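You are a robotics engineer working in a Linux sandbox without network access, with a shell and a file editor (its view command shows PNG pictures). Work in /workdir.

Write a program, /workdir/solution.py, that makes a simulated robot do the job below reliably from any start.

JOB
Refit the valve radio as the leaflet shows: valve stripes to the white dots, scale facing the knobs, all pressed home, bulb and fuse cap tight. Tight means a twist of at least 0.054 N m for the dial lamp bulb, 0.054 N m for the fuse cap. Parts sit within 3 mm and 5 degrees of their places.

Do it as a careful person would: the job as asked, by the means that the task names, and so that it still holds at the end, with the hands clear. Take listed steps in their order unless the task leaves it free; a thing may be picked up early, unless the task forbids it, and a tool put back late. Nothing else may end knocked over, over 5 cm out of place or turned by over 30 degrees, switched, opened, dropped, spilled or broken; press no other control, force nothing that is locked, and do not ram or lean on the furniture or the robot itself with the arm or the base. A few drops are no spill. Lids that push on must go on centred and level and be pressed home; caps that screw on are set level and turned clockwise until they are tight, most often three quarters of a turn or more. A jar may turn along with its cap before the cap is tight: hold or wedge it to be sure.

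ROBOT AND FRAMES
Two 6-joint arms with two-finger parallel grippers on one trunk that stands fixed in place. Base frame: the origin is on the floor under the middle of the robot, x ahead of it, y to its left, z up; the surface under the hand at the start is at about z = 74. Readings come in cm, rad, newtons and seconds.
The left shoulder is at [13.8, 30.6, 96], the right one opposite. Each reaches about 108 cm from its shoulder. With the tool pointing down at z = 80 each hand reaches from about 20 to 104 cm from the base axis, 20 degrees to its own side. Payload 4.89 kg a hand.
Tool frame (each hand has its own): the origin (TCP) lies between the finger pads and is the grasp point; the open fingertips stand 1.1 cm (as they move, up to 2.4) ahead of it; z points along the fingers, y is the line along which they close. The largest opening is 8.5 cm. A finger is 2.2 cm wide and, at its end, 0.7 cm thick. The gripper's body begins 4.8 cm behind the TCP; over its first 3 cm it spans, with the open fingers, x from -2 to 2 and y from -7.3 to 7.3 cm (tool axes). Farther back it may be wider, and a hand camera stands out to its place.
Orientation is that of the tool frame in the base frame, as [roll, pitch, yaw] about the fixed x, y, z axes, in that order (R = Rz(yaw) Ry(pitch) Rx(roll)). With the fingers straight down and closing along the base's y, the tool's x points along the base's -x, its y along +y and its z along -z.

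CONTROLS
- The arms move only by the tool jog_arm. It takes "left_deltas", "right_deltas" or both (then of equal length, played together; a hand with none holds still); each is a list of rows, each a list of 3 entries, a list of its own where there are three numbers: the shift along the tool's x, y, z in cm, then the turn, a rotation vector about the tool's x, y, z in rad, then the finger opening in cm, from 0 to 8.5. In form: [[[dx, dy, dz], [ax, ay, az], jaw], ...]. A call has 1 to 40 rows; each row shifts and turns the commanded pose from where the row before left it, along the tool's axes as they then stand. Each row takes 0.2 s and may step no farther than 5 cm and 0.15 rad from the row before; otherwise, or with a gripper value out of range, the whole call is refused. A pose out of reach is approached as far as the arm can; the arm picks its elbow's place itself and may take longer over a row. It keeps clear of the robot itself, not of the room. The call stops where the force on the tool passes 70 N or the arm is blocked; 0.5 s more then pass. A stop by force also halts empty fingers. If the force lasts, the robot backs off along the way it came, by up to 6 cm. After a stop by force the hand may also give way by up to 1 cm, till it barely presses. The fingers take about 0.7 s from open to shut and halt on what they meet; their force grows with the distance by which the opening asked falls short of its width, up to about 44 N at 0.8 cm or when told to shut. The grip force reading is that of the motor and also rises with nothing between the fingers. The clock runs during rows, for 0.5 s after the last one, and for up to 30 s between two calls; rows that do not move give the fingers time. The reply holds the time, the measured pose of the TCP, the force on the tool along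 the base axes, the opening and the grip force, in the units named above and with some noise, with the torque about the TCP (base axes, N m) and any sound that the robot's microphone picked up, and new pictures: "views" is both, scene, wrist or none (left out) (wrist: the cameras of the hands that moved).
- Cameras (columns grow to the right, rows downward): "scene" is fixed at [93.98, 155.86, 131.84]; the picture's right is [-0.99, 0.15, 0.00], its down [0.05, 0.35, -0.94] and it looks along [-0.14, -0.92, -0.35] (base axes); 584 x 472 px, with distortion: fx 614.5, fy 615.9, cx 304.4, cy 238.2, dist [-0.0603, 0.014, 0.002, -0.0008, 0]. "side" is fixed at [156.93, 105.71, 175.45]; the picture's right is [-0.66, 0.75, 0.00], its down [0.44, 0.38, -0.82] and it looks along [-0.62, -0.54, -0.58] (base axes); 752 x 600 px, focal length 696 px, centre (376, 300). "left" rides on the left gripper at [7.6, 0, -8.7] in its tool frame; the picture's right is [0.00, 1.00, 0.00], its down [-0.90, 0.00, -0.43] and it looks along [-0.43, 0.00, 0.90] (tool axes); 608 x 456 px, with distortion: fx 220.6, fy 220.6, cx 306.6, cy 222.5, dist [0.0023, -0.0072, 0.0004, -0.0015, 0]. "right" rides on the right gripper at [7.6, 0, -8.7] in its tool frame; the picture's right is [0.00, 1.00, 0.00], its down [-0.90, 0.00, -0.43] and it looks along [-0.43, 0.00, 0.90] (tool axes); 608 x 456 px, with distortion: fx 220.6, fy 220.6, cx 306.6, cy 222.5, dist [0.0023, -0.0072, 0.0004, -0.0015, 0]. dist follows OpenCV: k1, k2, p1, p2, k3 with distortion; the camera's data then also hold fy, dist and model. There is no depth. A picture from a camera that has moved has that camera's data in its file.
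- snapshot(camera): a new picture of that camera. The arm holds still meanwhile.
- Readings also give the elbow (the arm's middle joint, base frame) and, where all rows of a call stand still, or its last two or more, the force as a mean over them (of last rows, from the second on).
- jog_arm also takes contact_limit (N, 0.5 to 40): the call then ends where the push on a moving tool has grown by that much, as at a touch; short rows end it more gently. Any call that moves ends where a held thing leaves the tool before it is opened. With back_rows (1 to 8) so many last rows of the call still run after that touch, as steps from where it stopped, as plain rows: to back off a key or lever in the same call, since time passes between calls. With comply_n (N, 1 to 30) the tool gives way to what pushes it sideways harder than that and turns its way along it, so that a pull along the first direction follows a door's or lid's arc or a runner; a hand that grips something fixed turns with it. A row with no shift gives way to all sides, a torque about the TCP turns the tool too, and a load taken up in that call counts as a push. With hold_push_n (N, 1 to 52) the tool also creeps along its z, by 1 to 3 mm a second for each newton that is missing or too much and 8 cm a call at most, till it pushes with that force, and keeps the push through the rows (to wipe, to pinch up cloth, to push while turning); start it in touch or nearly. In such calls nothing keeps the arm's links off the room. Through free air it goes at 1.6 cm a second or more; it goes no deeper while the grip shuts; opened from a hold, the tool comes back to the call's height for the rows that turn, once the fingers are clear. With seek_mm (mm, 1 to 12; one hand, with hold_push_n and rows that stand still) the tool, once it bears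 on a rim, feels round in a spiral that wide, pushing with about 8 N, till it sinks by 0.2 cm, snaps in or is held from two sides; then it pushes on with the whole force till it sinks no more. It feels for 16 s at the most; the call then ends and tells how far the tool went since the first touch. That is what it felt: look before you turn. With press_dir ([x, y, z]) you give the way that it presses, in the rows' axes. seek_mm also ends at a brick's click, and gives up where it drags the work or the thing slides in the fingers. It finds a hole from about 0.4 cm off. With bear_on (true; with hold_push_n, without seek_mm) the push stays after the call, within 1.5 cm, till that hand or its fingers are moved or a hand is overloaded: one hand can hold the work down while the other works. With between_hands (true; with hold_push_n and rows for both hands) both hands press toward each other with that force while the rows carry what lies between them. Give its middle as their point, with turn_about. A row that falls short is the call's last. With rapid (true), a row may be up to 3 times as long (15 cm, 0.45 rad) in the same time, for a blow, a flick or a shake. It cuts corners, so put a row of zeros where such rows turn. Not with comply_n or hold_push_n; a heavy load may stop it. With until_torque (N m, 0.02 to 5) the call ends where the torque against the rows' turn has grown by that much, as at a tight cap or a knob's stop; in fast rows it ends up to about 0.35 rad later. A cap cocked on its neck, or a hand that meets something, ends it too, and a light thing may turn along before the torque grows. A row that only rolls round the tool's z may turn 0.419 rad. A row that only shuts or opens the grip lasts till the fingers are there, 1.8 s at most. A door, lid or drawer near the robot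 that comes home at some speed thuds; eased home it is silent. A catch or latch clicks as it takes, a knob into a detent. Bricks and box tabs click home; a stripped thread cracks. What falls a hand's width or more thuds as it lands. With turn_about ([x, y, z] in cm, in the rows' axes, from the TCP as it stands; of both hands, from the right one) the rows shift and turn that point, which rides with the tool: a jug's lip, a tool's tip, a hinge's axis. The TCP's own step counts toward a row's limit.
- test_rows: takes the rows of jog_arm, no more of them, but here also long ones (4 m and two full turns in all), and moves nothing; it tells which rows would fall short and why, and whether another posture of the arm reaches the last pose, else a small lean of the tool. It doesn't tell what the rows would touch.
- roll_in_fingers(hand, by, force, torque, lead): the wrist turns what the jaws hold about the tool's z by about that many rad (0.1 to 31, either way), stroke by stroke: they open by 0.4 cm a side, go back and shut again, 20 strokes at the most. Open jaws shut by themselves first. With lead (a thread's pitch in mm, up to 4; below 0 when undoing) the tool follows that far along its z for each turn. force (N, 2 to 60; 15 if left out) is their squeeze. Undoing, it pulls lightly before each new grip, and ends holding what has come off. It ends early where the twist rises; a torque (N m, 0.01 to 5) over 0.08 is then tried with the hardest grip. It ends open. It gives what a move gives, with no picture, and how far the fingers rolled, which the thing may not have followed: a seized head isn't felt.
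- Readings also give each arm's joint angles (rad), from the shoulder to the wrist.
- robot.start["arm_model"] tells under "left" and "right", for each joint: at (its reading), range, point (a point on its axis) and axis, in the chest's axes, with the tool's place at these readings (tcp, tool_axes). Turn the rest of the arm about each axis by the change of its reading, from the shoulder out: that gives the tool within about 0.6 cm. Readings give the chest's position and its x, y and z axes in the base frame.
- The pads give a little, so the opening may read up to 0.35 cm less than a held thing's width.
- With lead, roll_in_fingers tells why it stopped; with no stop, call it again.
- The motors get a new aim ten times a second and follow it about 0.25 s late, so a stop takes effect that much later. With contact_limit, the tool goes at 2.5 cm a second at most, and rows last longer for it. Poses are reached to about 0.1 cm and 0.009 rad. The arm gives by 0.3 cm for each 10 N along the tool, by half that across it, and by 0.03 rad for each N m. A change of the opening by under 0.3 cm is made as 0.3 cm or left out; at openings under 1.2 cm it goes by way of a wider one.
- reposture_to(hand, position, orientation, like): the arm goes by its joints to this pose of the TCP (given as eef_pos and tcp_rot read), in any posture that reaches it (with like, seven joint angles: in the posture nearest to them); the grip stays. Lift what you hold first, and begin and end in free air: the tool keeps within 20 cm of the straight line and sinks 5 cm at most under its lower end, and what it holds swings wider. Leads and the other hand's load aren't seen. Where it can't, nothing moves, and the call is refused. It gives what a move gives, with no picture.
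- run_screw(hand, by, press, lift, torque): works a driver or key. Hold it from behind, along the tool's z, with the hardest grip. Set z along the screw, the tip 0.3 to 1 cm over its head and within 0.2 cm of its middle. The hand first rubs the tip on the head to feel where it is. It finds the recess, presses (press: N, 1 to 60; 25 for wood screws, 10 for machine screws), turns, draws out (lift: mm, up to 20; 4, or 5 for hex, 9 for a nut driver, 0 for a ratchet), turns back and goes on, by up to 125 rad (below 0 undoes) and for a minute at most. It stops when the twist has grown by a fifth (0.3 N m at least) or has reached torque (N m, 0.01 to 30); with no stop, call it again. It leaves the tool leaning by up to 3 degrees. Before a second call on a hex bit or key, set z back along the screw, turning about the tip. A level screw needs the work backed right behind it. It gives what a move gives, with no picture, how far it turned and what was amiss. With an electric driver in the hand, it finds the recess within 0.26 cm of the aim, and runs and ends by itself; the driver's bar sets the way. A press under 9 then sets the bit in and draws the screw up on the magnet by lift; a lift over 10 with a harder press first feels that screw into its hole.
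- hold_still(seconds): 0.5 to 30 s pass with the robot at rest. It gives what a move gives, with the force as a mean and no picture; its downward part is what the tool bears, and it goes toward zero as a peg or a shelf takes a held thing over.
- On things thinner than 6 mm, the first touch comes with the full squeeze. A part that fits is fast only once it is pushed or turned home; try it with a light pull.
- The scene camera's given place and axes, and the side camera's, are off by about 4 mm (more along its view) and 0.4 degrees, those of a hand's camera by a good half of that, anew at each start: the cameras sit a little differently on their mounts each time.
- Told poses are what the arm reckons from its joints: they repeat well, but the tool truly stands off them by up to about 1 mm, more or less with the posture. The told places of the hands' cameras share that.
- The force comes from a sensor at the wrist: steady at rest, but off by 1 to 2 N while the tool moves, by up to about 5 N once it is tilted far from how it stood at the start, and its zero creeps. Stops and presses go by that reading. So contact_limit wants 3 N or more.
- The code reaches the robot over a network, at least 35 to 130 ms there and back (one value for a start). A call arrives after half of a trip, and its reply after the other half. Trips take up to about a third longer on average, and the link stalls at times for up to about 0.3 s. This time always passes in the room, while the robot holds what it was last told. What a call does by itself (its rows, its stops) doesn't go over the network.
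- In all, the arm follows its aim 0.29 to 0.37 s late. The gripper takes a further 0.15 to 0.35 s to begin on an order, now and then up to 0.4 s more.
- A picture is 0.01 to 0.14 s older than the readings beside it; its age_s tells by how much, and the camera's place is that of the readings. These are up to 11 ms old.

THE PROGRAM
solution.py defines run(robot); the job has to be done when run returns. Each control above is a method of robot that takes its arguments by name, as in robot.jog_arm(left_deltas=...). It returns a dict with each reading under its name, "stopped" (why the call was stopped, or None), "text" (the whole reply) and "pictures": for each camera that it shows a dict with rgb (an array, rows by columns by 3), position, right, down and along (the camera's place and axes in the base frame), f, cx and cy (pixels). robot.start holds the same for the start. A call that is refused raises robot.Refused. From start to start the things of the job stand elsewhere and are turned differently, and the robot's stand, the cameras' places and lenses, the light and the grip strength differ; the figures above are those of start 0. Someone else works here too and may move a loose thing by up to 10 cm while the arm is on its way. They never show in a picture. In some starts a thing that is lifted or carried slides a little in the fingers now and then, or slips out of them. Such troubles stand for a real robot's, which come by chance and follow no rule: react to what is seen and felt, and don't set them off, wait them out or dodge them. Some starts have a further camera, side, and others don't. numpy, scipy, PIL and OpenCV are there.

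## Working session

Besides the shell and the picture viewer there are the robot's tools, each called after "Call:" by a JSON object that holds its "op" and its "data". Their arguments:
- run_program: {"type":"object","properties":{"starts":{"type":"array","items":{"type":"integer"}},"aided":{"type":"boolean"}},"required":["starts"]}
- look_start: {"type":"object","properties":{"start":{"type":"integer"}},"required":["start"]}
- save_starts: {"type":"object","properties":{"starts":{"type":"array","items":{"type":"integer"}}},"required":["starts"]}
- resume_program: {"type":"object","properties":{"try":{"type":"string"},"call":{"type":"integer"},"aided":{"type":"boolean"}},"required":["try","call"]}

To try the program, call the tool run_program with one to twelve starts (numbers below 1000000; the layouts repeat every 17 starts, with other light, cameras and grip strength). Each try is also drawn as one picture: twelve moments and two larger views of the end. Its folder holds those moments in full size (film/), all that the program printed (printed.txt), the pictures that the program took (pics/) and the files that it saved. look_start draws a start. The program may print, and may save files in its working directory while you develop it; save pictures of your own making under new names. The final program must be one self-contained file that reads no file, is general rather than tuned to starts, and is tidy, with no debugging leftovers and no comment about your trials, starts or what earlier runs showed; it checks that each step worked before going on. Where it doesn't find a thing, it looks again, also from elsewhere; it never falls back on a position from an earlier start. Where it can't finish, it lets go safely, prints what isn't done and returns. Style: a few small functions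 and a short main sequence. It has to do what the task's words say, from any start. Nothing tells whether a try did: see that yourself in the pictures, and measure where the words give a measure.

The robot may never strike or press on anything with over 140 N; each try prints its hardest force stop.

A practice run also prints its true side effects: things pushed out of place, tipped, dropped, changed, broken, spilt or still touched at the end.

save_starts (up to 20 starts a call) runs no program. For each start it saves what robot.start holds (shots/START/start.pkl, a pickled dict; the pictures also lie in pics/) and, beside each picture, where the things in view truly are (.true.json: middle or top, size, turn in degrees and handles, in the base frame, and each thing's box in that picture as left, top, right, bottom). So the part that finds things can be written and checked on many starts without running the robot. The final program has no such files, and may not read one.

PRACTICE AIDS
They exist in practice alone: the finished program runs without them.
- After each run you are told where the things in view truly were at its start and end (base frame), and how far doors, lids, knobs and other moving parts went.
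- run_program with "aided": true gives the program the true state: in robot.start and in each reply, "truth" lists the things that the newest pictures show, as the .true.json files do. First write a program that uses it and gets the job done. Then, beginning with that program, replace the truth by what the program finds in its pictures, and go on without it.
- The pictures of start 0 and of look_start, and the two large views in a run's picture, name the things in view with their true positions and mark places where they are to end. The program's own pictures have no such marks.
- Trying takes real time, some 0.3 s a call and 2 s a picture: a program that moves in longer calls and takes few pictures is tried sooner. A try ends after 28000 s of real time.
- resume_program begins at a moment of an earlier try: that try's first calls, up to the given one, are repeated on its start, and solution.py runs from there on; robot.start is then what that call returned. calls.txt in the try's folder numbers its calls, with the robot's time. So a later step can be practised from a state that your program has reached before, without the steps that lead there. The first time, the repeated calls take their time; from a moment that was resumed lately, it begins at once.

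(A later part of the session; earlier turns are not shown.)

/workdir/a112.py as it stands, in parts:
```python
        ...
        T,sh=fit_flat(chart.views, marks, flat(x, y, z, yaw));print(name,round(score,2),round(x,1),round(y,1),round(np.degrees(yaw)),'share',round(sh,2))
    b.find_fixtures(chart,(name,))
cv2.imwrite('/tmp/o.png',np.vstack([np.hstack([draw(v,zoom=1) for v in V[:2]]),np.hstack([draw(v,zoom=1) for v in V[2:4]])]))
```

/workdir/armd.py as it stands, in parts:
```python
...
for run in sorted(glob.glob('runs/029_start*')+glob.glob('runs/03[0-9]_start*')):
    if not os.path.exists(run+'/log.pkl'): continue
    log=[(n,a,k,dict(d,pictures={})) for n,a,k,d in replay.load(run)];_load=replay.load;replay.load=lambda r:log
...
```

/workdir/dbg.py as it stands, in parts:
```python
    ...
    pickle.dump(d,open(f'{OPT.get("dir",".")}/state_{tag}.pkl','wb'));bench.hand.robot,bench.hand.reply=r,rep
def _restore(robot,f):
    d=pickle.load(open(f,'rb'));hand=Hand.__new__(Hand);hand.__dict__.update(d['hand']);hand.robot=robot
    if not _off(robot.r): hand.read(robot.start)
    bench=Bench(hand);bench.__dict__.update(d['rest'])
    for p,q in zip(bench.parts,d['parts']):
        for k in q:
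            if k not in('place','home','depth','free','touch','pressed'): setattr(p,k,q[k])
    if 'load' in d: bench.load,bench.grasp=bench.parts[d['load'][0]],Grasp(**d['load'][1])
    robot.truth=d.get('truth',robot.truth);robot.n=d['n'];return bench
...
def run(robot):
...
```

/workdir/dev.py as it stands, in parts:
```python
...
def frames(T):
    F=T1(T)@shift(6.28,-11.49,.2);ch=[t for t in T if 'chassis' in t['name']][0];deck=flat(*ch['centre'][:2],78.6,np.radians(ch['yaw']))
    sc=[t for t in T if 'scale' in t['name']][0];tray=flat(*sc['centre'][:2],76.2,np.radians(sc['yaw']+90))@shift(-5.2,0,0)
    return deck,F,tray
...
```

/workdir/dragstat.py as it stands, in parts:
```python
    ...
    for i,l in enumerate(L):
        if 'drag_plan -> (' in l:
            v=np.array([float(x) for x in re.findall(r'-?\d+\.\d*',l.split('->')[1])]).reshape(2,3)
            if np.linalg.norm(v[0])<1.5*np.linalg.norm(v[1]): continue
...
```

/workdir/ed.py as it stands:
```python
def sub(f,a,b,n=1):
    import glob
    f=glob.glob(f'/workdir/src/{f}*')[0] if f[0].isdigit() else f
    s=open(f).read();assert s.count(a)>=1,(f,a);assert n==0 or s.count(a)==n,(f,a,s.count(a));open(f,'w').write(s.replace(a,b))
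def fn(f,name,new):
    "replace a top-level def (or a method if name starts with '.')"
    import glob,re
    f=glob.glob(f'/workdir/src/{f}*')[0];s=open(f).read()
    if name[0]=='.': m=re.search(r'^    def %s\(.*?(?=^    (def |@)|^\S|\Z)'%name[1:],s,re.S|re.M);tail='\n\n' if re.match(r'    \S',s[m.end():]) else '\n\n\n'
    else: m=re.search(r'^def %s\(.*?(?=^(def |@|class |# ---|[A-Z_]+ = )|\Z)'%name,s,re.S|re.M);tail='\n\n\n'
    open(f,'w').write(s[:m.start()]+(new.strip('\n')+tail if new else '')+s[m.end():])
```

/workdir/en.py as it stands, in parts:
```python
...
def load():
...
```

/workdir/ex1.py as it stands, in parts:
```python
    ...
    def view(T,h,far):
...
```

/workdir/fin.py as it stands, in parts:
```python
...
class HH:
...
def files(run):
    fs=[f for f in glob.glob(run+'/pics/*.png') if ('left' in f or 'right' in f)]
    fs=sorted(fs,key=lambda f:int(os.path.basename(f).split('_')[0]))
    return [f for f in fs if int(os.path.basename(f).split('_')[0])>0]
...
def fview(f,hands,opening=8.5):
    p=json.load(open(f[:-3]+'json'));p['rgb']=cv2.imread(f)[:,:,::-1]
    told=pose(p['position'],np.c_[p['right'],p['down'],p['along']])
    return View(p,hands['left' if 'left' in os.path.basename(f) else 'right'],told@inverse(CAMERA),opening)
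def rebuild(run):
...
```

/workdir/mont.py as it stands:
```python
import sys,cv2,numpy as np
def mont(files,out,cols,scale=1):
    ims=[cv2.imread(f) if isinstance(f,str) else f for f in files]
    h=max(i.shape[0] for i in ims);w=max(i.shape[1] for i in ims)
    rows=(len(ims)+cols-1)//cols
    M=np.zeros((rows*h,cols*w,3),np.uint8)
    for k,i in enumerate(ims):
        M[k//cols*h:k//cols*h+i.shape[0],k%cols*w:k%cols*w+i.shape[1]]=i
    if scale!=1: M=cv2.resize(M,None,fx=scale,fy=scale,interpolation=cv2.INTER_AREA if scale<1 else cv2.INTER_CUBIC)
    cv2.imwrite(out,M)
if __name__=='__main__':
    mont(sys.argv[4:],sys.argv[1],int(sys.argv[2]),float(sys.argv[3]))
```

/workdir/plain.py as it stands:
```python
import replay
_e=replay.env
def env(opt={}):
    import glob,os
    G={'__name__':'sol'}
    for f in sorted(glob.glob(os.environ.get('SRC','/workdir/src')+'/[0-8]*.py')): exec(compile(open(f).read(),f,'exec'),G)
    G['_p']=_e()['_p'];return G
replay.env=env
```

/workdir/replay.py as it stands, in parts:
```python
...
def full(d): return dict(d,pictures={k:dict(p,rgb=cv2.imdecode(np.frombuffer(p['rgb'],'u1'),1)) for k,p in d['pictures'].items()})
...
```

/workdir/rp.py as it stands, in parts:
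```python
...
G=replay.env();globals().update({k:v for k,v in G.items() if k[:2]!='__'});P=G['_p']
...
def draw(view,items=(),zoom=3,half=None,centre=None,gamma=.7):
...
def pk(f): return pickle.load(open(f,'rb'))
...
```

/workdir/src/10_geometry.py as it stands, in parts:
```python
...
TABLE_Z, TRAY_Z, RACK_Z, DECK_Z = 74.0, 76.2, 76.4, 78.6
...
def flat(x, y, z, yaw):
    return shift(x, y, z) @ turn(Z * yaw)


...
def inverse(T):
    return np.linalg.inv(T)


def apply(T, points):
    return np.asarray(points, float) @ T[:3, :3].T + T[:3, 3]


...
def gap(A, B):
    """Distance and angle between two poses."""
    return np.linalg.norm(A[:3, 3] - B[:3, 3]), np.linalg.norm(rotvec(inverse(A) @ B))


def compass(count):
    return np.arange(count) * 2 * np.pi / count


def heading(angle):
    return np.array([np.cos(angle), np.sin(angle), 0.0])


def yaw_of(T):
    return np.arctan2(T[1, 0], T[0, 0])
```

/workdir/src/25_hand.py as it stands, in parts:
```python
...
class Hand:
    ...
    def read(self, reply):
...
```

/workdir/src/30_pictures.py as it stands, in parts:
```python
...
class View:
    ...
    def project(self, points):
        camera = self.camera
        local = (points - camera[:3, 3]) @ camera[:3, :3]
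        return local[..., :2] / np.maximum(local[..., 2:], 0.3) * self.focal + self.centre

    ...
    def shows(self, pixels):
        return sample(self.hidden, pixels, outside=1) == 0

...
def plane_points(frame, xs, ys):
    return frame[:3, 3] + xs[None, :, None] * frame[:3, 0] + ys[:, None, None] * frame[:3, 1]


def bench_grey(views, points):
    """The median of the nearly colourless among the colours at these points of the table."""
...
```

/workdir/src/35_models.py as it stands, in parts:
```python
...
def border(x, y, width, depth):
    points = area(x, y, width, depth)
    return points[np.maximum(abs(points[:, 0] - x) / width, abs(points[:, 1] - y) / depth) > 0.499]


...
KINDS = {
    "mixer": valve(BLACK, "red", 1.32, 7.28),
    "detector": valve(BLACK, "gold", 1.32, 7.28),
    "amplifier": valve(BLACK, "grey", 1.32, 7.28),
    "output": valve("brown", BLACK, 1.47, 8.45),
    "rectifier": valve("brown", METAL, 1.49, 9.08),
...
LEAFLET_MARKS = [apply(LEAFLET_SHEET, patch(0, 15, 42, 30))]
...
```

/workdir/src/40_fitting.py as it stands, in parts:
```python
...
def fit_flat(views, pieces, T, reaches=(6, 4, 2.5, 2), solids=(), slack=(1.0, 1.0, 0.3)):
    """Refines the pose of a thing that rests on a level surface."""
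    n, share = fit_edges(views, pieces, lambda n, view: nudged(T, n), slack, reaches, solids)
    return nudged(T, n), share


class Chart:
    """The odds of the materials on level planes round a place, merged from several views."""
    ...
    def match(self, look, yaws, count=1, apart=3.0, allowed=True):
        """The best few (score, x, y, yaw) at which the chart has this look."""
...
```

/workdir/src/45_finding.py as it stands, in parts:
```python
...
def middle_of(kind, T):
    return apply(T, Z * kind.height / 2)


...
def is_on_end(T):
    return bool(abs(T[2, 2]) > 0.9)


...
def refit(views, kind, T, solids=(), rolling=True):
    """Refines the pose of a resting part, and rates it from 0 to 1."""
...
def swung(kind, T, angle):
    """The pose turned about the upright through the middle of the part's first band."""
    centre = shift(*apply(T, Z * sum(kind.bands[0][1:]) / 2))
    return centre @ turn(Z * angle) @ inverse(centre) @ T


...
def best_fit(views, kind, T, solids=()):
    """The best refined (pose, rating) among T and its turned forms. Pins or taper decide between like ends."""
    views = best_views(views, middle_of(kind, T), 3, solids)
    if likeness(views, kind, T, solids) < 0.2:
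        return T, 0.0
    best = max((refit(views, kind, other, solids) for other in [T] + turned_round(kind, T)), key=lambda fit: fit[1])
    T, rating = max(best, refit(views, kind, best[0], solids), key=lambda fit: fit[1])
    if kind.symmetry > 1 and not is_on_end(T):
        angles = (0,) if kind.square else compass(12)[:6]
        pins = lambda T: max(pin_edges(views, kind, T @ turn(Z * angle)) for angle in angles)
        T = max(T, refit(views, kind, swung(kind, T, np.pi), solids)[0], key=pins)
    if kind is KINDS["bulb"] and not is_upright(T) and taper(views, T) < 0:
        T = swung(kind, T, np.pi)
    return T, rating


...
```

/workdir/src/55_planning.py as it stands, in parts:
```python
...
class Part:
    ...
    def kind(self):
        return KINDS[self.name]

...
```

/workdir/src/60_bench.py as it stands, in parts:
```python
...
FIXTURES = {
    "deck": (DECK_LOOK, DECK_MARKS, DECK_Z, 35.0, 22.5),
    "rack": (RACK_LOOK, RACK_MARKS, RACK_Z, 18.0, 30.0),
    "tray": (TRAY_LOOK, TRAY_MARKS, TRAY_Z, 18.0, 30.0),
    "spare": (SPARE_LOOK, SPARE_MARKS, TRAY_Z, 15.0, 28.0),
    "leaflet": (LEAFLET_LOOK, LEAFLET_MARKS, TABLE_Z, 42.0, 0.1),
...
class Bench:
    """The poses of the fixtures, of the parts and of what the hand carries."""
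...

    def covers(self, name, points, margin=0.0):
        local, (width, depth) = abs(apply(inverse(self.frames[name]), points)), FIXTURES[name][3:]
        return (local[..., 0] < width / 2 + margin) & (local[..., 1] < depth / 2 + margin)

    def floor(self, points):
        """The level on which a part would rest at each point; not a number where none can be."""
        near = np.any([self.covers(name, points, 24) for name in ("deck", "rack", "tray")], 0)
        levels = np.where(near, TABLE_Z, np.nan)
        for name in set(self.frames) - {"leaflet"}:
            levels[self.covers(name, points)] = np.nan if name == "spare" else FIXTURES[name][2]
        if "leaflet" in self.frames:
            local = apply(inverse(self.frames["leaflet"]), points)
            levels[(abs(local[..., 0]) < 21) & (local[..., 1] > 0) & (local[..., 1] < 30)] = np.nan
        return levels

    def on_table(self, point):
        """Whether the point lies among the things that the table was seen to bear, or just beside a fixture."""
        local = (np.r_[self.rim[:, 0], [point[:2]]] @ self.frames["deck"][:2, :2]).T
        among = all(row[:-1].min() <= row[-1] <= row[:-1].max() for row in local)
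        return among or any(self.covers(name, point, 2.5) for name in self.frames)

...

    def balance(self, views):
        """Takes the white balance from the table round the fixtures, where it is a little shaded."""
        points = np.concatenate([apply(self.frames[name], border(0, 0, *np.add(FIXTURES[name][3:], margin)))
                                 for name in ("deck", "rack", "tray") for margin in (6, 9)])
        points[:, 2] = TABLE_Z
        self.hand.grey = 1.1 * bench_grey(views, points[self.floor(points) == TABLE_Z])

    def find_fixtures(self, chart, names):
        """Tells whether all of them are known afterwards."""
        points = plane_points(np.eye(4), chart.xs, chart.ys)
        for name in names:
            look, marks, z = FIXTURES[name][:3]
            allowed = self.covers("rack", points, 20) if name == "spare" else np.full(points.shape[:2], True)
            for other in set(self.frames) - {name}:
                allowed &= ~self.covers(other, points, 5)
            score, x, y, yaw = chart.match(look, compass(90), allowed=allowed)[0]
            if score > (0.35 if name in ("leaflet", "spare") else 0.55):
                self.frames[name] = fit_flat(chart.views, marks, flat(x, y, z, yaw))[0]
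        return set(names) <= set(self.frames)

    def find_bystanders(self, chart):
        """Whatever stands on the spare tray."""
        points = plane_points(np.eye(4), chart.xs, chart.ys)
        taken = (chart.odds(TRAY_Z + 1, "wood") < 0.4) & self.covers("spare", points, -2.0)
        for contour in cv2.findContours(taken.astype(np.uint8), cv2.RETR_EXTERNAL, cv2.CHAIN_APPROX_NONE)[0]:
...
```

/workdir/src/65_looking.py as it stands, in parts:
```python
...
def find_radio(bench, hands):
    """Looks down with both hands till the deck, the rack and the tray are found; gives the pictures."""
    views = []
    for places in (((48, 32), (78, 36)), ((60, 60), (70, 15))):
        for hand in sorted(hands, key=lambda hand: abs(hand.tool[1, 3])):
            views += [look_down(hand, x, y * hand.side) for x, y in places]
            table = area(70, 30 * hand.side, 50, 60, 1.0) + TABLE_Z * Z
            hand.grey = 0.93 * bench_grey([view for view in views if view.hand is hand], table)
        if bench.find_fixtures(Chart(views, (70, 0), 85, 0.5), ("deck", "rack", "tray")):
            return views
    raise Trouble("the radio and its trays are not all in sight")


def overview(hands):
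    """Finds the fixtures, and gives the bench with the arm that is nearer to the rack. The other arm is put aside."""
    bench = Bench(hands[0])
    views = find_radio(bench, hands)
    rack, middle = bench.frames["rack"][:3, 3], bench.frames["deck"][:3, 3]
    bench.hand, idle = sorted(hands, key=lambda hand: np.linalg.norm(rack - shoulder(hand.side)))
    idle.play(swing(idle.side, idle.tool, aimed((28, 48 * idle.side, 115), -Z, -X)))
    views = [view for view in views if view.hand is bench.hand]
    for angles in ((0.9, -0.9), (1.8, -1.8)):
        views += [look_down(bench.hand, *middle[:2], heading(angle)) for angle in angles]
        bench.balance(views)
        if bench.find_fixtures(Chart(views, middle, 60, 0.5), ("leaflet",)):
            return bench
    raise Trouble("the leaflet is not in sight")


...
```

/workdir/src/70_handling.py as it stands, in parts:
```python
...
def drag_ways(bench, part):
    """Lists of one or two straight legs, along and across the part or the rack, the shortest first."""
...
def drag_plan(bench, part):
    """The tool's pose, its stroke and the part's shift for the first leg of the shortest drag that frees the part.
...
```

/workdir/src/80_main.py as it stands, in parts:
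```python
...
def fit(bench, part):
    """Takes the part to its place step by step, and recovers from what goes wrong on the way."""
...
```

```bash
cd /workdir; cat ed.py
cat > e37.py <<'EOF'
from ed import *
fn('60','.balance','''    def balance(self, views):
        """Takes each camera's white balance from the table round the fixtures, where it is a little shaded."""
        points = np.concatenate([apply(self.frames[name], border(0, 0, *np.add(FIXTURES[name][3:], margin)))
                                 for name in self.boards() for margin in (6, 9)])
        points[:, 2] = TABLE_Z
        points = points[self.floor(points) == TABLE_Z]
        views = [view for view in views if view.shows(view.project(points)).sum() > 10]
        for hand in {view.hand for view in views}:
            hand.grey = 1.1 * bench_grey([view for view in views if view.hand is hand], points)
''')
fn('60','.find_fixtures','''    def find_fixtures(self, chart, names):
        """Tells whether all of them are known afterwards. A tray that stands beside the rack is the spare one."""
        points = plane_points(np.eye(4), chart.xs, chart.ys)
        for name in names:
            look, marks, z = FIXTURES[name][:3]
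            allowed = np.full(points.shape[:2], True)
            if name in ("tray", "spare") and "rack" in self.frames:
                allowed = self.covers("rack", points, 20) == (name == "spare")
            for other in set(self.frames) - {name}:
                allowed &= ~self.covers(other, points, 5)
            fits = [(score, *fit_flat(chart.views, marks, flat(x, y, z, yaw)))
                    for score, x, y, yaw in chart.match(look, compass(90), 3, 10, allowed)
                    if score > (0.35 if name in ("leaflet", "spare") else 0.55)]
            if fits:
                self.frames[name] = max(fits, key=lambda fit: fit[0] + fit[2] / 2)[1]
        return set(names) <= set(self.frames)
''')
sub('60','''    def covers(self, name, points, margin=0.0):''','''    def boards(self):
        """The known ones of the fixtures that carry the job's parts."""
        return [name for name in ("deck", "rack", "tray") if name in self.frames]

    def covers(self, name, points, margin=0.0):''')
sub('60','''for name in ("deck", "rack", "tray")], 0)
        levels''','''for name in self.boards()], 0)
        levels''')
sub('65','''        if bench.find_fixtures(Chart(views, (70, 0), 85, 0.5), ("deck", "rack", "tray")):
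            return views
''','''        if bench.find_fixtures(Chart(views, (70, 0), 85, 0.5), ("deck",)):
            bench.balance(views)
            if bench.find_fixtures(Chart(views, (70, 0), 85, 0.5), ("rack", "tray")):
                return views
''')
sub('45','''    T, rating = max(best, refit(views, kind, best[0], solids), key=lambda fit: fit[1])
''','''    T = best[0]
    again = [T] + [swung(kind, T, angle) for angle in (0.15, -0.15) if kind.bands and not is_on_end(T)]
    T, rating = max([best] + [refit(views, kind, other, solids) for other in again], key=lambda fit: fit[1])
''')
EOF
cp -r src bak/src_036b; python e37.py; git diff 2>/dev/null; diff <(cat bak/src_036/[1-8]*.py) <(cat src/[1-8]*.py) | head -100; cat dbg.py | head -70
```

```text
def sub(f,a,b,n=1):
    import glob
    f=glob.glob(f'/workdir/src/{f}*')[0] if f[0].isdigit() else f
    s=open(f).read();assert s.count(a)>=1,(f,a);assert n==0 or s.count(a)==n,(f,a,s.count(a));open(f,'w').write(s.replace(a,b))
def fn(f,name,new):
    "replace a top-level def (or a method if name starts with '.')"
    import glob,re
    f=glob.glob(f'/workdir/src/{f}*')[0];s=open(f).read()
    if name[0]=='.': m=re.search(r'^    def %s\(.*?(?=^    (def |@)|^\S|\Z)'%name[1:],s,re.S|re.M);tail='\n\n' if re.match(r'    \S',s[m.end():]) else '\n\n\n'
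    else: m=re.search(r'^def %s\(.*?(?=^(def |@|class |# ---|[A-Z_]+ = )|\Z)'%name,s,re.S|re.M);tail='\n\n\n'
    open(f,'w').write(s[:m.start()]+(new.strip('\n')+tail if new else '')+s[m.end():])
896c896,898
<     T, rating = max(best, refit(views, kind, best[0], solids), key=lambda fit: fit[1])
---
>     T = best[0]
>     again = [T] + [swung(kind, T, angle) for angle in (0.15, -0.15) if kind.bands and not is_on_end(T)]
>     T, rating = max([best] + [refit(views, kind, other, solids) for other in again], key=lambda fit: fit[1])
1314a1317,1320
>     def boards(self):
>         """The known ones of the fixtures that carry the job's parts."""
>         return [name for name in ("deck", "rack", "tray") if name in self.frames]
> 
1321c1327
<         near = np.any([self.covers(name, points, 24) for name in ("deck", "rack", "tray")], 0)
---
>         near = np.any([self.covers(name, points, 24) for name in self.boards()], 0)
1373c1379
<         """Takes the white balance from the table round the fixtures, where it is a little shaded."""
---
>         """Takes each camera's white balance from the table round the fixtures, where it is a little shaded."""
1375c1381
<                                  for name in ("deck", "rack", "tray") for margin in (6, 9)])
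---
>                                  for name in self.boards() for margin in (6, 9)])
1377c1383,1386
<         self.hand.grey = 1.1 * bench_grey(views, points[self.floor(points) == TABLE_Z])
---
>         points = points[self.floor(points) == TABLE_Z]
>         views = [view for view in views if view.shows(view.project(points)).sum() > 10]
>         for hand in {view.hand for view in views}:
>             hand.grey = 1.1 * bench_grey([view for view in views if view.hand is hand], points)
1380c1389
<         """Tells whether all of them are known afterwards."""
---
>         """Tells whether all of them are known afterwards. A tray that stands beside the rack is the spare one."""
1384c1393,1395
<             allowed = self.covers("rack", points, 20) if name == "spare" else np.full(points.shape[:2], True)
---
>             allowed = np.full(points.shape[:2], True)
>             if name in ("tray", "spare") and "rack" in self.frames:
>                 allowed = self.covers("rack", points, 20) == (name == "spare")
1387,1389c1398,1402
<             score, x, y, yaw = chart.match(look, compass(90), allowed=allowed)[0]
<             if score > (0.35 if name in ("leaflet", "spare") else 0.55):
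<                 self.frames[name] = fit_flat(chart.views, marks, flat(x, y, z, yaw))[0]
---
>             fits = [(score, *fit_flat(chart.views, marks, flat(x, y, z, yaw)))
>                     for score, x, y, yaw in chart.match(look, compass(90), 3, 10, allowed)
>                     if score > (0.35 if name in ("leaflet", "spare") else 0.55)]
>             if fits:
>                 self.frames[name] = max(fits, key=lambda fit: fit[0] + fit[2] / 2)[1]
1554,1555c1567,1570
<         if bench.find_fixtures(Chart(views, (70, 0), 85, 0.5), ("deck", "rack", "tray")):
<             return views
---
>         if bench.find_fixtures(Chart(views, (70, 0), 85, 0.5), ("deck",)):
>             bench.balance(views)
>             if bench.find_fixtures(Chart(views, (70, 0), 85, 0.5), ("rack", "tray")):
>                 return views
# ---- development logging (not part of the final program)
import pickle,time,os,traceback,copy,io
np.set_printoptions(precision=2,suppress=True,linewidth=220)
def _off(r): return type(r).__name__=='Replay'
class _Rec:
    def __init__(s,robot,n=0):
        s.r,s.n,s.t,s.truth=robot,n,robot.start['time'],{}
        s.start,s.Refused=robot.start,robot.Refused
        s.f=open('log.pkl','wb') if not _off(robot) else None
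        s.put('start',{},robot.start)
    def put(s,name,kw,d):
        s.t=d.get('time',s.t)
        if d.get('truth') and name in('snapshot','start'):
            s.truth.update({k:t for k,t in s.truth.items()});names=[t['name'] for t in d['truth']]
            for i,t in enumerate(d['truth']): s.truth[t['name']+str(names[:i].count(t['name']))]=t
        s.last=d
        if s.f:
            e=dict(d);e['pictures']={k:dict(p,rgb=cv2.imencode('.png',np.ascontiguousarray(p['rgb']))[1].tobytes()) for k,p in (d.get('pictures') or {}).items()}
            pickle.dump((s.n,name,kw,e),s.f);s.f.flush()
    def __getattr__(s,name):
        def call(**kw):
            if s.t>OPT.get('until',1e9)+200: raise SystemError('out of time')
            d=getattr(s.r,name)(**kw);s.n+=1;s.put(name,kw,d)
            x=[l for l in d.get('text','').split('\n') if l.startswith('heard')]
            if x: _log('   ',*x)
            return d
        return call
_R=None;_depth=[0];_LOG=None
def _log(*a):
    global _LOG
    line='%4d %4.0fs c%3.0f '%(_R.n,_R.t,time.process_time())+'  '*_depth[0]+' '.join(map(str,a))
    if _off(_R.r): __import__("sys").stdout.write(line+"\n")
    else:
        _LOG=_LOG or open('log.txt','w');_LOG.write(line+'\n');_LOG.flush()
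def _p(T):
    if T is None: return 'None'
    return '(%.2f %.2f %.2f %s)'%(*T[:3,3],('up yaw%.0f tilt%.1f'%(np.degrees(yaw_of(T)),np.degrees(np.arccos(min(1,T[2,2]))))) if T[2,2]>.9 else 'ax%.0f el%.0f'%(np.degrees(np.arctan2(T[1,2],T[0,2])),np.degrees(np.arcsin(T[2,2]))))
def _g(m):
    if m is None: return 'None'
    return 'tilt%.0f z%.1f x%.1f w%.2f sl%.1f c%.1f goal%s'%(np.degrees(np.arccos(np.clip(-m.hold[2,2],-1,1))),m.hold[2,3],np.hypot(*m.hold[:2,3]),m.width,m.slack,m.cost,_p(m.goal))
def _wrap(name,before=None,after=None):
    f=globals().get(name) if '.' not in name else getattr(globals()[name.split('.')[0]],name.split('.')[1])
    if f is None: return
    def g(*a,**k):
        if before: _log(name,before(*a,**k))
        _depth[0]+=bool(before)
        try: r=f(*a,**k)
        except Trouble as e:
            if not getattr(e,'seen',0): _log('!!',name,e);e.seen=1
            raise
        finally: _depth[0]-=bool(before)
        if after: _log(name+' ->',after(r,*a,**k))
        return r
    if '.' in name: setattr(globals()[name.split('.')[0]],name.split('.')[1],g)
    else: globals()[name]=g
def _err(part):
    "nearest truth item of that name"
    if part.T is None: return ''
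    key={'plug':'plug','fuse':'mains','bulb':'#','fuse cap':'#'}.get(part.name,part.name)
    c=[t for n,t in _R.truth.items() if key in n and 'centre' in t]
    if not c: return ''
    t=min(c,key=lambda t:np.linalg.norm(part.middle-t['centre']))
    return 'err%s tyaw%s ttilt%s'%(part.middle-t['centre'],t.get('yaw'),t.get('tilt'))
def _dump(bench,tag):
    if _off(_R.r) and not os.environ.get('DUMP'): return
    r=bench.hand.robot;bench.hand.robot=None;rep=bench.hand.reply;bench.hand.reply=None
    d=dict(n=_R.n,hand=dict(bench.hand.__dict__),parts=[dict(p.__dict__,cleared=()) for p in bench.parts],rest={k:v for k,v in bench.__dict__.items() if k not in('hand','parts','load','grasp','gripped')})
    d['truth']=_R.truth
    if bench.load: d['load']=bench.parts.index(bench.load),dict(bench.grasp.__dict__)
    pickle.dump(d,open(f'{OPT.get("dir",".")}/state_{tag}.pkl','wb'));bench.hand.robot,bench.hand.reply=r,rep
```

```bash
cd /workdir; cat > e38.py <<'EOF'
from ed import *
fn('70','drag_ways','''def drag_ways(bench, part):
    """Lists of one or two straight legs, along and across the part or the rack, the least effort first.

    Rolling a part toward the table's edge counts as a great effort."""
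    own = np.arctan2(part.T[1, 2], part.T[0, 2])
    askew = (yaw_of(bench.frames["rack"]) - own + np.pi / 4) % (np.pi / 2) - np.pi / 4
    yaws = [own, own + askew] if abs(askew) > 0.03 and (part.kind.square or abs(askew) < 0.3) else [own]
    if part.kind.square:
        yaws += [yaw + np.pi / 2 for yaw in yaws]
    overshot = lambda a: part.middle + (a + 4 * np.sign(a)) * heading(own + np.pi / 2)
    is_risky = lambda a: a != 0 and not part.kind.square and not bench.on_table(overshot(a))
    effort = lambda step: 2.5 * abs(step[0]) + abs(step[1]) + 15 * is_risky(step[0])
    both_ways = lambda *lengths: [0] + [sign * length for length in lengths for sign in (1, -1)]
    steps = itertools.product(both_ways(0.8, 1.5, 2.5, 4), both_ways(1.5, 3, 5, 7, 10, 13, 16, 19, 22, 25))
    for (a, b), yaw in itertools.product(sorted(steps, key=effort)[1:], yaws):
        across, along = a * heading(yaw + np.pi / 2), b * heading(yaw)
        yield from [[across, along], [along, across]] if a and b else [[across + along]]
''')
EOF
python e38.py; cat > dragre.py <<'EOF'
from rp import *
import re,os
G['_log']=lambda *a:None
for f in sorted(glob.glob('runs/03[1-5]_start*/log.txt')):
    L=open(f).read().splitlines();run=f[:-8]
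    for i,l in enumerate(L):
        if 'drag_plan -> (' in l:
            v=np.array([float(x) for x in re.findall(r'-?\d+\.\d*',l.split('->')[1])]).reshape(2,3)
            nm=[k for k in L[:i] if 'inspect ' in k and '->' not in k][-1].split('inspect ')[1].strip();n=int(l.split()[0])
            if KINDS[nm].square: continue
            try:
                G['_R']=R=type('R',(),dict(r=None,start=replay.full(pickle.load(open(run+'/log.pkl','rb'))[3]),truth={}))();b=G['_restore'](R,f'{run}/state_n{n}.pkl')
                p=[p for p in b.parts if p.name==nm][0];own=np.arctan2(p.T[1,2],p.T[0,2])
                risk=[not b.on_table(p.middle+s*4.8*heading(own+np.pi/2)) for s in (1,-1)]
                if not any(risk): continue
                pl=drag_plan(b,p)
            except Exception as e: print(run,n,'ERR',repr(e)[:80]);continue
            print(run[5:],n,nm,'old',v[1,:2],'roll' if np.linalg.norm(v[0])>1.5*np.linalg.norm(v[1]) else '','new',pl and pl[2][:2],pl and ('roll' if np.linalg.norm(pl[1])>1.5*np.linalg.norm(pl[2]) else ''),flush=True)
EOF
sed -n 70,120p dbg.py | grep -n "_restore" -A12 | head -30; OMP_NUM_THREADS=1 timeout 500 python dragre.py 2>&1 | tail -50
```

```text
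2:def _restore(robot,f):
3-    d=pickle.load(open(f,'rb'));hand=Hand.__new__(Hand);hand.__dict__.update(d['hand']);hand.robot=robot
4-    if not _off(robot.r): hand.read(robot.start)
5-    bench=Bench(hand);bench.__dict__.update(d['rest'])
6-    for p,q in zip(bench.parts,d['parts']):
7-        for k in q:
8-            if k not in('place','home','depth','free','touch','pressed'): setattr(p,k,q[k])
9-    if 'load' in d: bench.load,bench.grasp=bench.parts[d['load'][0]],Grasp(**d['load'][1])
10-    robot.truth=d.get('truth',robot.truth);robot.n=d['n'];return bench
11-exec(open('/workdir/dbg_wraps.py').read())
12-_run=run
13-class _GiveUp(BaseException): pass
14-_troubles=[0];_recover=recover
--
26:            if 'state' in OPT: bench=_restore(_R,OPT['state'].replace('/workdir/','') if _off(robot) else OPT['state'])
27-            else:
28-                bench=overview([Hand(_R,'left'),Hand(_R,'right')]);calibrate(bench);survey(bench)
29-            only=OPT.get('only',range(OPT.get('upto',19)))
30-            if isinstance(only,dict): only=only.get(int((OPT.get('dir') or os.getcwd()).split('start')[-1].split('_')[0]),range(19))
31-            failed=[]
32-            for i,part in enumerate(bench.parts):
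33-                if not part.fitted and i in only:
34-                    _troubles[0]=0
35-                    try:
36-                        if _R.t>OPT.get('until',1e9): raise Trouble('late')
37-                        fit(bench,part)
38-                    except (Trouble,_GiveUp) as e: failed.append(part.name);_log('GAVE UP',part.name,e)
032_start75 631 bulb old [ 1.55 -2.57]  new [ 1.55 -2.57] 
032_start81 880 output old [-4.85 -5.04]  new [-4.85 -5.04] 
032_start81 1002 mixer old [-1.11 -2.79]  new [-1.11 -2.79] 
034_start92 423 bulb old [ 1.58 -2.55]  new [ 1.58 -2.55] 
035_start109 423 bulb old [-0.56 -0.57] roll new [0.69 0.4 ] roll
```

```bash
cd /workdir; cat > ovre.py <<'EOF'
import plain
from fin import *
k=int(sys.argv[1]);runs=sorted(glob.glob('runs/03[45]_start*'))+sorted(glob.glob('runs/032_start*'))
for run in runs[k::2]:
    if not os.path.exists(run+'/state_00.pkl'): continue
    d=pk(run+'/state_00.pkl');t0=time.process_time()
    try: b,H,F=rebuild(run)
    except Exception as e: print(run,'ERR',repr(e));continue
    msg=[]
    for n,T in d['rest']['frames'].items():
        g=gap(T,b.frames[n]) if n in b.frames else (99,0)
        if g[0]>.3 or (g[1]>.02 and n!='spare'): msg.append(f'{n} {g[0]:.2f} {g[1]:.2f}')
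    for p in b.parts:
        old=[q for q in d['parts'] if q['name']==p.name and q['T'] is not None]
        if p.T is None: msg.append(p.name+' none'+('' if old else ' (also old)'));continue
        if not old: msg.append(p.name+' new');continue
        q=min(old,key=lambda q:gap(q['T'],p.T)[0]);dm=np.linalg.norm(middle_of(p.kind,q['T'])-p.middle);c=np.degrees(np.arccos(min(1,q['T'][:3,2]@p.T[:3,2])))
        if dm>.3 or c>4: msg.append(f"{p.name} d{dm:.1f} a{c:.0f} r{q['rating']:.2f}->{p.rating:.2f}")
    print(run[5:],int(run.split('start')[1])%17,msg,'cpu%.0f'%(time.process_time()-t0),flush=True)
EOF
(OMP_NUM_THREADS=1 timeout 560 python ovre.py 0 > /tmp/h0.txt 2>&1 &) ; OMP_NUM_THREADS=1 timeout 560 python ovre.py 1 > /tmp/h1.txt 2>&1; sleep 5; cat /tmp/h0.txt /tmp/h1.txt | cut -c1-250
```

```text
034_start85 0 ['mixer d0.8 a13 r0.69->0.40'] cpu56
034_start87 2 [] cpu48
034_start89 4 ['amplifier d0.2 a5 r0.46->0.53'] cpu55
034_start91 6 [] cpu58
034_start93 8 [] cpu61
034_start95 10 [] cpu61
035_start100 15 ['leaflet 1.23 0.00', 'bulb d0.1 a8 r0.75->0.76'] cpu51
035_start102 0 [] cpu51
035_start104 2 [] cpu39
035_start106 4 ['amplifier d0.1 a4 r0.46->0.48'] cpu45
034_start86 1 [] cpu58
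034_start88 3 [] cpu58
034_start90 5 ['output d0.6 a16 r0.37->0.66'] cpu56
034_start92 7 ['leaflet 12.76 0.15', 'bulb d0.1 a8 r0.52->0.65'] cpu65
034_start94 9 [] cpu48
034_start97 12 [] cpu51
035_start101 16 [] cpu55
035_start103 1 [] cpu52
035_start105 3 ['bulb d0.2 a15 r0.63->0.71'] cpu47
035_start107 5 ['output d0.5 a10 r0.38->0.48'] cpu48
```

```bash
cd /workdir; grep -h "overview ->" runs/031_start58/log.txt runs/032_start75/log.txt runs/034_start92/log.txt runs/035_start109/log.txt | grep -o "'leaflet[^)]*)"; cat > lf.py <<'EOF'
import plain
from fin import *
runs=[r for r in sorted(glob.glob('runs/03[0-6]_start*')) if os.path.isdir(r+'/pics')]
seen=set();k=int(sys.argv[1])
class Stop(Exception): pass
def ff(self,chart,names):
    if names!=('leaflet',): return _ff(self,chart,names)
    points = plane_points(np.eye(4), chart.xs, chart.ys);allowed = np.full(points.shape[:2], True)
    for other in self.frames: allowed &= ~self.covers(other, points, 5)
    look, marks, z = FIXTURES['leaflet'][:3];D=inverse(self.frames['deck'])
    fits = [(score, *fit_flat(chart.views, marks, flat(x, y, z, yaw))) for score, x, y, yaw in chart.match(look, compass(90), 3, 10, allowed)]
    print(s,s%17,' | '.join('%.2f/%.2f @%.1f,%.1f,%.0f'%(a,c,*(D@T)[:2,3],np.degrees(yaw_of(D@T))) for a,T,c in fits),flush=True);raise Stop
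_ff=Bench.find_fixtures;Bench.find_fixtures=ff
for run in runs[::-1]:
    s=int(run.split('start')[1])
    if s in seen or s%2!=k or s<73 or len(files(run))<9: continue
    seen.add(s)
    try: rebuild(run)
    except Stop: pass
EOF
(OMP_NUM_THREADS=1 timeout 400 python lf.py 0 > /tmp/h0.txt 2>&1 &) ; OMP_NUM_THREADS=1 timeout 400 python lf.py 1 > /tmp/h1.txt 2>&1; sleep 20; cat /tmp/h0.txt /tmp/h1.txt | sort -k2,2n -k1,1n | cut -c1-150
```

```text
'leaflet': '(85.00 16.30 74.00 up yaw-136 tilt0.0)
'leaflet': '(85.08 16.83 74.00 up yaw-136 tilt0.0)
'leaflet': '(96.78 12.58 74.00 up yaw-140 tilt0.0)
'leaflet': '(85.20 16.22 74.00 up yaw-135 tilt0.0)
85 0 0.71/0.71 @-5.3,19.8,-6 | 0.50/0.26 @-23.2,60.0,-135 | 0.47/0.32 @7.2,34.3,38
102 0 0.76/0.64 @-5.5,19.9,-6 | 0.51/0.38 @-2.9,35.1,159 | 0.45/0.37 @7.9,33.7,34
119 0 0.80/0.59 @-6.3,20.2,-6 | 0.55/0.33 @-2.1,35.7,162 | 0.47/0.39 @22.0,37.7,70
86 1 0.75/0.51 @3.2,18.5,-5 | 0.50/0.32 @16.3,31.4,35 | 0.48/0.34 @-4.8,29.1,-14
103 1 0.66/0.60 @4.0,18.2,-5 | 0.51/0.36 @-5.3,29.3,-14 | 0.43/0.37 @2.2,35.8,-132
120 1 0.89/0.71 @3.7,18.4,-5 | 0.58/0.36 @-21.3,37.7,-78 | 0.57/0.36 @17.1,31.5,34
87 2 0.72/0.79 @9.4,15.9,-3 | 0.56/0.31 @-17.6,36.4,-64 | 0.49/0.32 @1.7,39.3,-139
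104 2 0.60/0.39 @9.2,16.2,-4 | 0.46/0.33 @8.3,32.4,-133 | 0.44/0.28 @23.2,29.3,35
121 2 0.72/0.45 @9.4,16.3,-4 | 0.52/0.33 @-17.9,35.9,-64 | 0.51/0.30 @2.2,39.2,-141
88 3 0.87/0.63 @-0.8,16.6,-1 | 0.64/0.31 @11.9,30.4,38 | 0.61/0.30 @17.6,65.5,142
105 3 0.82/0.67 @-1.1,16.6,-2 | 0.61/0.26 @14.2,55.2,139 | 0.60/0.29 @11.8,30.5,38
122 3 0.46/0.57 @-0.3,16.7,-2 | 0.41/0.30 @11.0,31.1,39 | 0.38/0.35 @0.0,30.7,169
89 4 0.64/0.58 @10.8,-20.6,-169 | 0.51/0.31 @12.0,-36.9,-3 | 0.41/0.22 @47.2,-36.9,43
106 4 0.79/0.74 @10.8,-20.6,-170 | 0.53/0.33 @11.1,-36.6,-3 | 0.52/0.38 @22.5,-39.5,54
123 4 0.79/0.75 @10.2,-20.4,-170 | 0.52/0.36 @32.0,-54.4,54 | 0.52/0.28 @21.9,-39.3,54
73 5 0.77/0.68 @-0.4,17.7,0 | 0.57/0.40 @-33.0,42.0,-65 | 0.53/0.22 @-27.0,29.9,-57
90 5 0.63/0.77 @-0.2,17.4,0 | 0.49/0.52 @-32.5,40.8,-64 | 0.46/0.26 @-15.1,59.5,-180
107 5 0.70/0.55 @-0.5,17.6,-0 | 0.50/0.34 @-4.8,42.6,125 | 0.50/0.31 @-6.7,26.2,-5
91 6 0.66/0.59 @0.8,18.6,-2 | 0.47/0.38 @-5.6,28.8,-6 | 0.43/0.33 @12.8,33.1,39
108 6 0.55/0.61 @0.3,18.7,-3 | 0.45/0.39 @12.7,33.3,41 | 0.43/0.38 @0.7,28.7,-9
75 7 0.56/0.61 @-27.4,-1.0,89 | 0.45/0.29 @-38.6,-5.6,85 | 0.43/0.26 @-42.0,10.5,130
92 7 0.42/0.30 @-38.9,-6.2,85 | 0.37/0.33 @-38.4,6.1,89 | 0.36/0.49 @-27.8,0.2,93
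109 7 0.40/0.48 @-27.9,-1.2,90 | 0.39/0.32 @-39.0,-1.2,86 | 0.33/0.23 @-40.1,-13.5,84
76 8 0.74/0.76 @2.2,21.2,1 | 0.51/0.39 @13.3,36.8,45 | 0.46/0.25 @17.4,62.9,145
93 8 0.66/0.54 @1.4,21.8,-1 | 0.49/0.34 @-4.6,31.9,-4 | 0.48/0.36 @13.1,37.1,44
110 8 0.74/0.54 @2.1,21.4,1 | 0.47/0.29 @15.9,37.3,43 | 0.44/0.26 @20.6,63.5,132
77 9 0.71/0.73 @-25.6,-8.6,88 | 0.58/0.27 @-60.3,-16.9,-94 | 0.54/0.26 @-62.2,-26.7,-91
94 9 0.54/0.65 @-25.5,-8.5,88 | 0.46/0.30 @-60.7,-23.0,-98 | 0.41/0.34 @-35.6,-15.2,82
111 9 0.71/0.63 @-25.8,-8.3,90 | 0.61/0.27 @-60.3,-17.0,-94 | 0.57/0.21 @-62.3,-26.9,-91
95 10 0.82/0.47 @-4.3,21.1,3 | 0.47/0.22 @-25.5,59.3,-131 | 0.45/0.46 @-3.1,31.5,-3
112 10 1.02/0.59 @-5.0,21.2,3 | 0.55/0.27 @5.7,64.3,170 | 0.55/0.13 @-43.9,39.7,-140
79 11 0.70/0.53 @19.3,16.8,-77 | 0.50/0.26 @35.2,18.6,94 | 0.43/0.27 @50.5,38.5,152
113 11 0.93/0.60 @19.7,15.5,-77 | 0.68/0.31 @49.8,38.0,148 | 0.62/0.20 @41.4,43.5,148
97 12 0.90/0.62 @6.0,19.5,-1 | 0.55/0.32 @-2.5,42.3,-141 | 0.55/0.34 @-16.6,67.3,-132
114 12 0.64/0.53 @6.1,19.7,-2 | 0.50/0.37 @-0.6,29.8,-4 | 0.48/0.41 @19.6,33.4,39
81 13 0.78/0.48 @-2.5,17.6,3 | 0.52/0.35 @-6.3,35.3,-122 | 0.49/0.33 @8.3,30.8,39
115 13 0.94/0.40 @-4.0,17.3,-0 | 0.64/0.30 @-21.7,61.6,-137 | 0.57/0.31 @-30.2,31.3,-68
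82 14 0.73/0.61 @4.1,18.4,-2 | 0.52/0.38 @-3.7,28.4,-11 | 0.45/0.36 @9.9,42.0,-136
116 14 0.71/0.81 @4.5,18.0,-0 | 0.50/0.37 @2.3,35.4,-128 | 0.48/0.36 @-3.9,27.6,-9
83 15 0.59/0.48 @0.9,19.6,-5 | 0.44/0.30 @1.1,35.1,174 | 0.38/0.33 @9.7,28.0,-8
100 15 0.74/0.64 @1.2,19.8,-8 | 0.45/0.38 @-8.9,48.5,-134 | 0.45/0.39 @-5.8,29.5,-13
117 15 0.79/0.70 @0.5,19.6,-7 | 0.50/0.26 @23.1,38.4,95 | 0.48/0.35 @-5.8,29.3,-8
84 16 0.92/0.63 @2.8,17.6,-10 | 0.59/0.38 @3.1,34.8,-137 | 0.56/0.27 @26.8,35.3,91
101 16 0.91/0.69 @2.8,17.5,-9 | 0.59/0.32 @2.1,34.3,-136 | 0.55/0.27 @27.0,34.7,87
118 16 0.75/0.57 @2.2,17.7,-10 | 0.49/0.27 @2.3,33.7,-141 | 0.48/0.20 @27.7,35.4,90
```

```bash
cd /workdir; cat > lf2.py <<'EOF'
import plain
from fin import *
rows=[]
for run in ('runs/034_start92','runs/035_start109'):
    H={k:HH(k) for k in ('left','right')};fs=files(run);V=[fview(f,H) for f in fs[2:6]]
    T=flat(85.1,16.3,74,np.radians(-135.5))
    rows.append(np.hstack([cv2.resize(draw(v,[(LEAFLET_MARKS,T)],zoom=1,gamma=1),None,fx=.66,fy=.66,interpolation=cv2.INTER_AREA) for v in V]))
cv2.imwrite('/tmp/o.png',np.vstack(rows))
EOF
python lf2.py 2>&1 | tail
```

```text
(no output)
```

View /tmp/o.png

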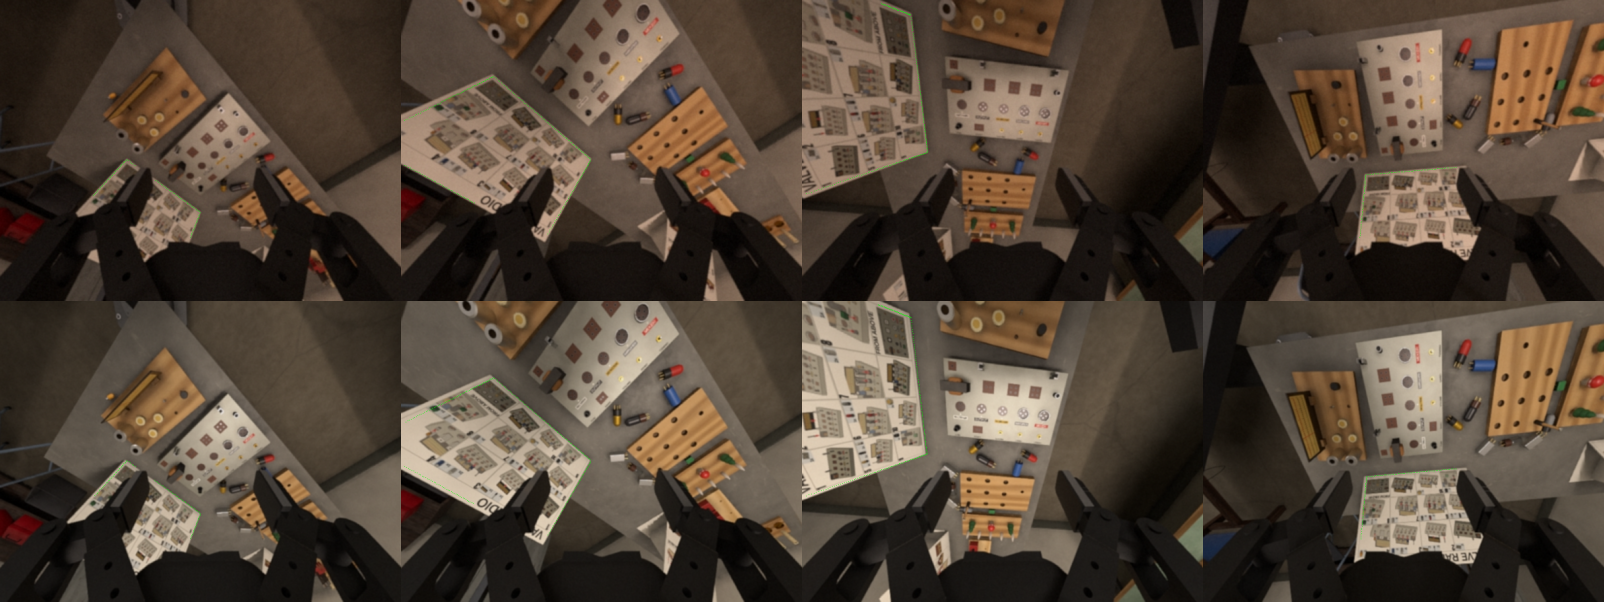

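```bash
cd /workdir; sed -e 's/fit_flat(chart.views, marks, flat(x, y, z, yaw)))/fit_flat(chart.views, marks, flat(x, y, z, yaw),(14,10,7,4,2.5,2)))/' -e 's/compass(90), 3, 10, allowed)\]/compass(90), 5, 8, allowed)];fits=sorted(fits,key=lambda f:-f[0]-f[2]\/2)[:3]/' -e 's/or s<73 or/or s<73 or s%17 not in (7,2,3,6,9,13,15) or/' lf.py > lf3.py;  (OMP_NUM_THREADS=1 timeout 400 python lf3.py 0 > /tmp/h0.txt 2>&1 &) ; OMP_NUM_THREADS=1 timeout 400 python lf3.py 1 > /tmp/h1.txt 2>&1; sleep 15; cat /tmp/h0.txt /tmp/h1.txt | sort -k2,2n -k1,1n | cut -c1-150
```

```text
87 2 0.72/0.76 @9.5,15.9,-3 | 0.56/0.31 @-17.8,36.3,-63 | 0.47/0.37 @10.5,32.2,-131
104 2 0.60/0.39 @9.2,16.2,-4 | 0.47/0.34 @9.7,24.9,-6 | 0.44/0.28 @23.3,29.1,34
121 2 0.72/0.67 @10.0,15.9,-3 | 0.52/0.34 @-17.9,35.7,-64 | 0.49/0.38 @8.4,32.1,-132
88 3 0.87/0.60 @-0.7,16.6,-1 | 0.64/0.30 @11.4,29.5,36 | 0.60/0.36 @-28.2,31.4,-68
105 3 0.82/0.67 @-0.8,16.6,-2 | 0.61/0.38 @13.8,55.8,143 | 0.56/0.46 @2.4,24.6,-3
122 3 0.46/0.56 @-0.3,16.7,-2 | 0.44/0.55 @2.7,24.9,-2 | 0.41/0.30 @10.8,30.1,39
91 6 0.66/0.59 @0.7,18.7,-3 | 0.45/0.50 @4.9,27.6,-7 | 0.47/0.35 @-5.6,28.6,-6
108 6 0.55/0.60 @0.8,18.6,-3 | 0.43/0.42 @0.8,28.4,-9 | 0.45/0.33 @12.2,32.1,40
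75 7 0.56/0.62 @-27.4,-0.2,89 | 0.45/0.28 @-38.5,-6.1,85 | 0.36/0.38 @-27.6,-12.9,89
92 7 0.36/0.48 @-27.5,-0.2,91 | 0.37/0.41 @-38.4,5.2,88 | 0.42/0.30 @-38.5,-6.8,86
109 7 0.40/0.48 @-27.9,-0.4,89 | 0.39/0.37 @-38.7,-0.4,87 | 0.32/0.35 @-55.8,-4.0,84
77 9 0.71/0.68 @-25.6,-7.8,88 | 0.58/0.49 @-59.0,-17.1,-92 | 0.54/0.26 @-62.0,-25.8,-92
94 9 0.54/0.59 @-25.5,-7.8,88 | 0.43/0.48 @-59.2,-17.0,-93 | 0.46/0.35 @-60.1,-23.4,-96
111 9 0.71/0.60 @-25.6,-7.8,88 | 0.61/0.45 @-59.3,-17.2,-92 | 0.58/0.27 @-61.8,-25.8,-93
81 13 0.78/0.46 @-2.3,17.6,3 | 0.49/0.40 @-0.4,26.2,-6 | 0.52/0.35 @-6.4,35.2,-122
115 13 0.94/0.48 @-3.0,17.2,-1 | 0.64/0.30 @-22.2,61.5,-135 | 0.57/0.33 @-30.3,31.3,-68
83 15 0.59/0.49 @0.8,19.5,-6 | 0.42/0.35 @-4.7,29.7,-6 | 0.44/0.29 @0.8,35.4,172
100 15 0.74/0.65 @1.2,19.8,-8 | 0.45/0.42 @-6.6,20.9,-8 | 0.45/0.37 @-5.7,29.4,-13
117 15 0.79/0.70 @0.5,19.6,-7 | 0.50/0.44 @-6.9,20.5,-7 | 0.48/0.34 @-6.9,29.9,-10
```

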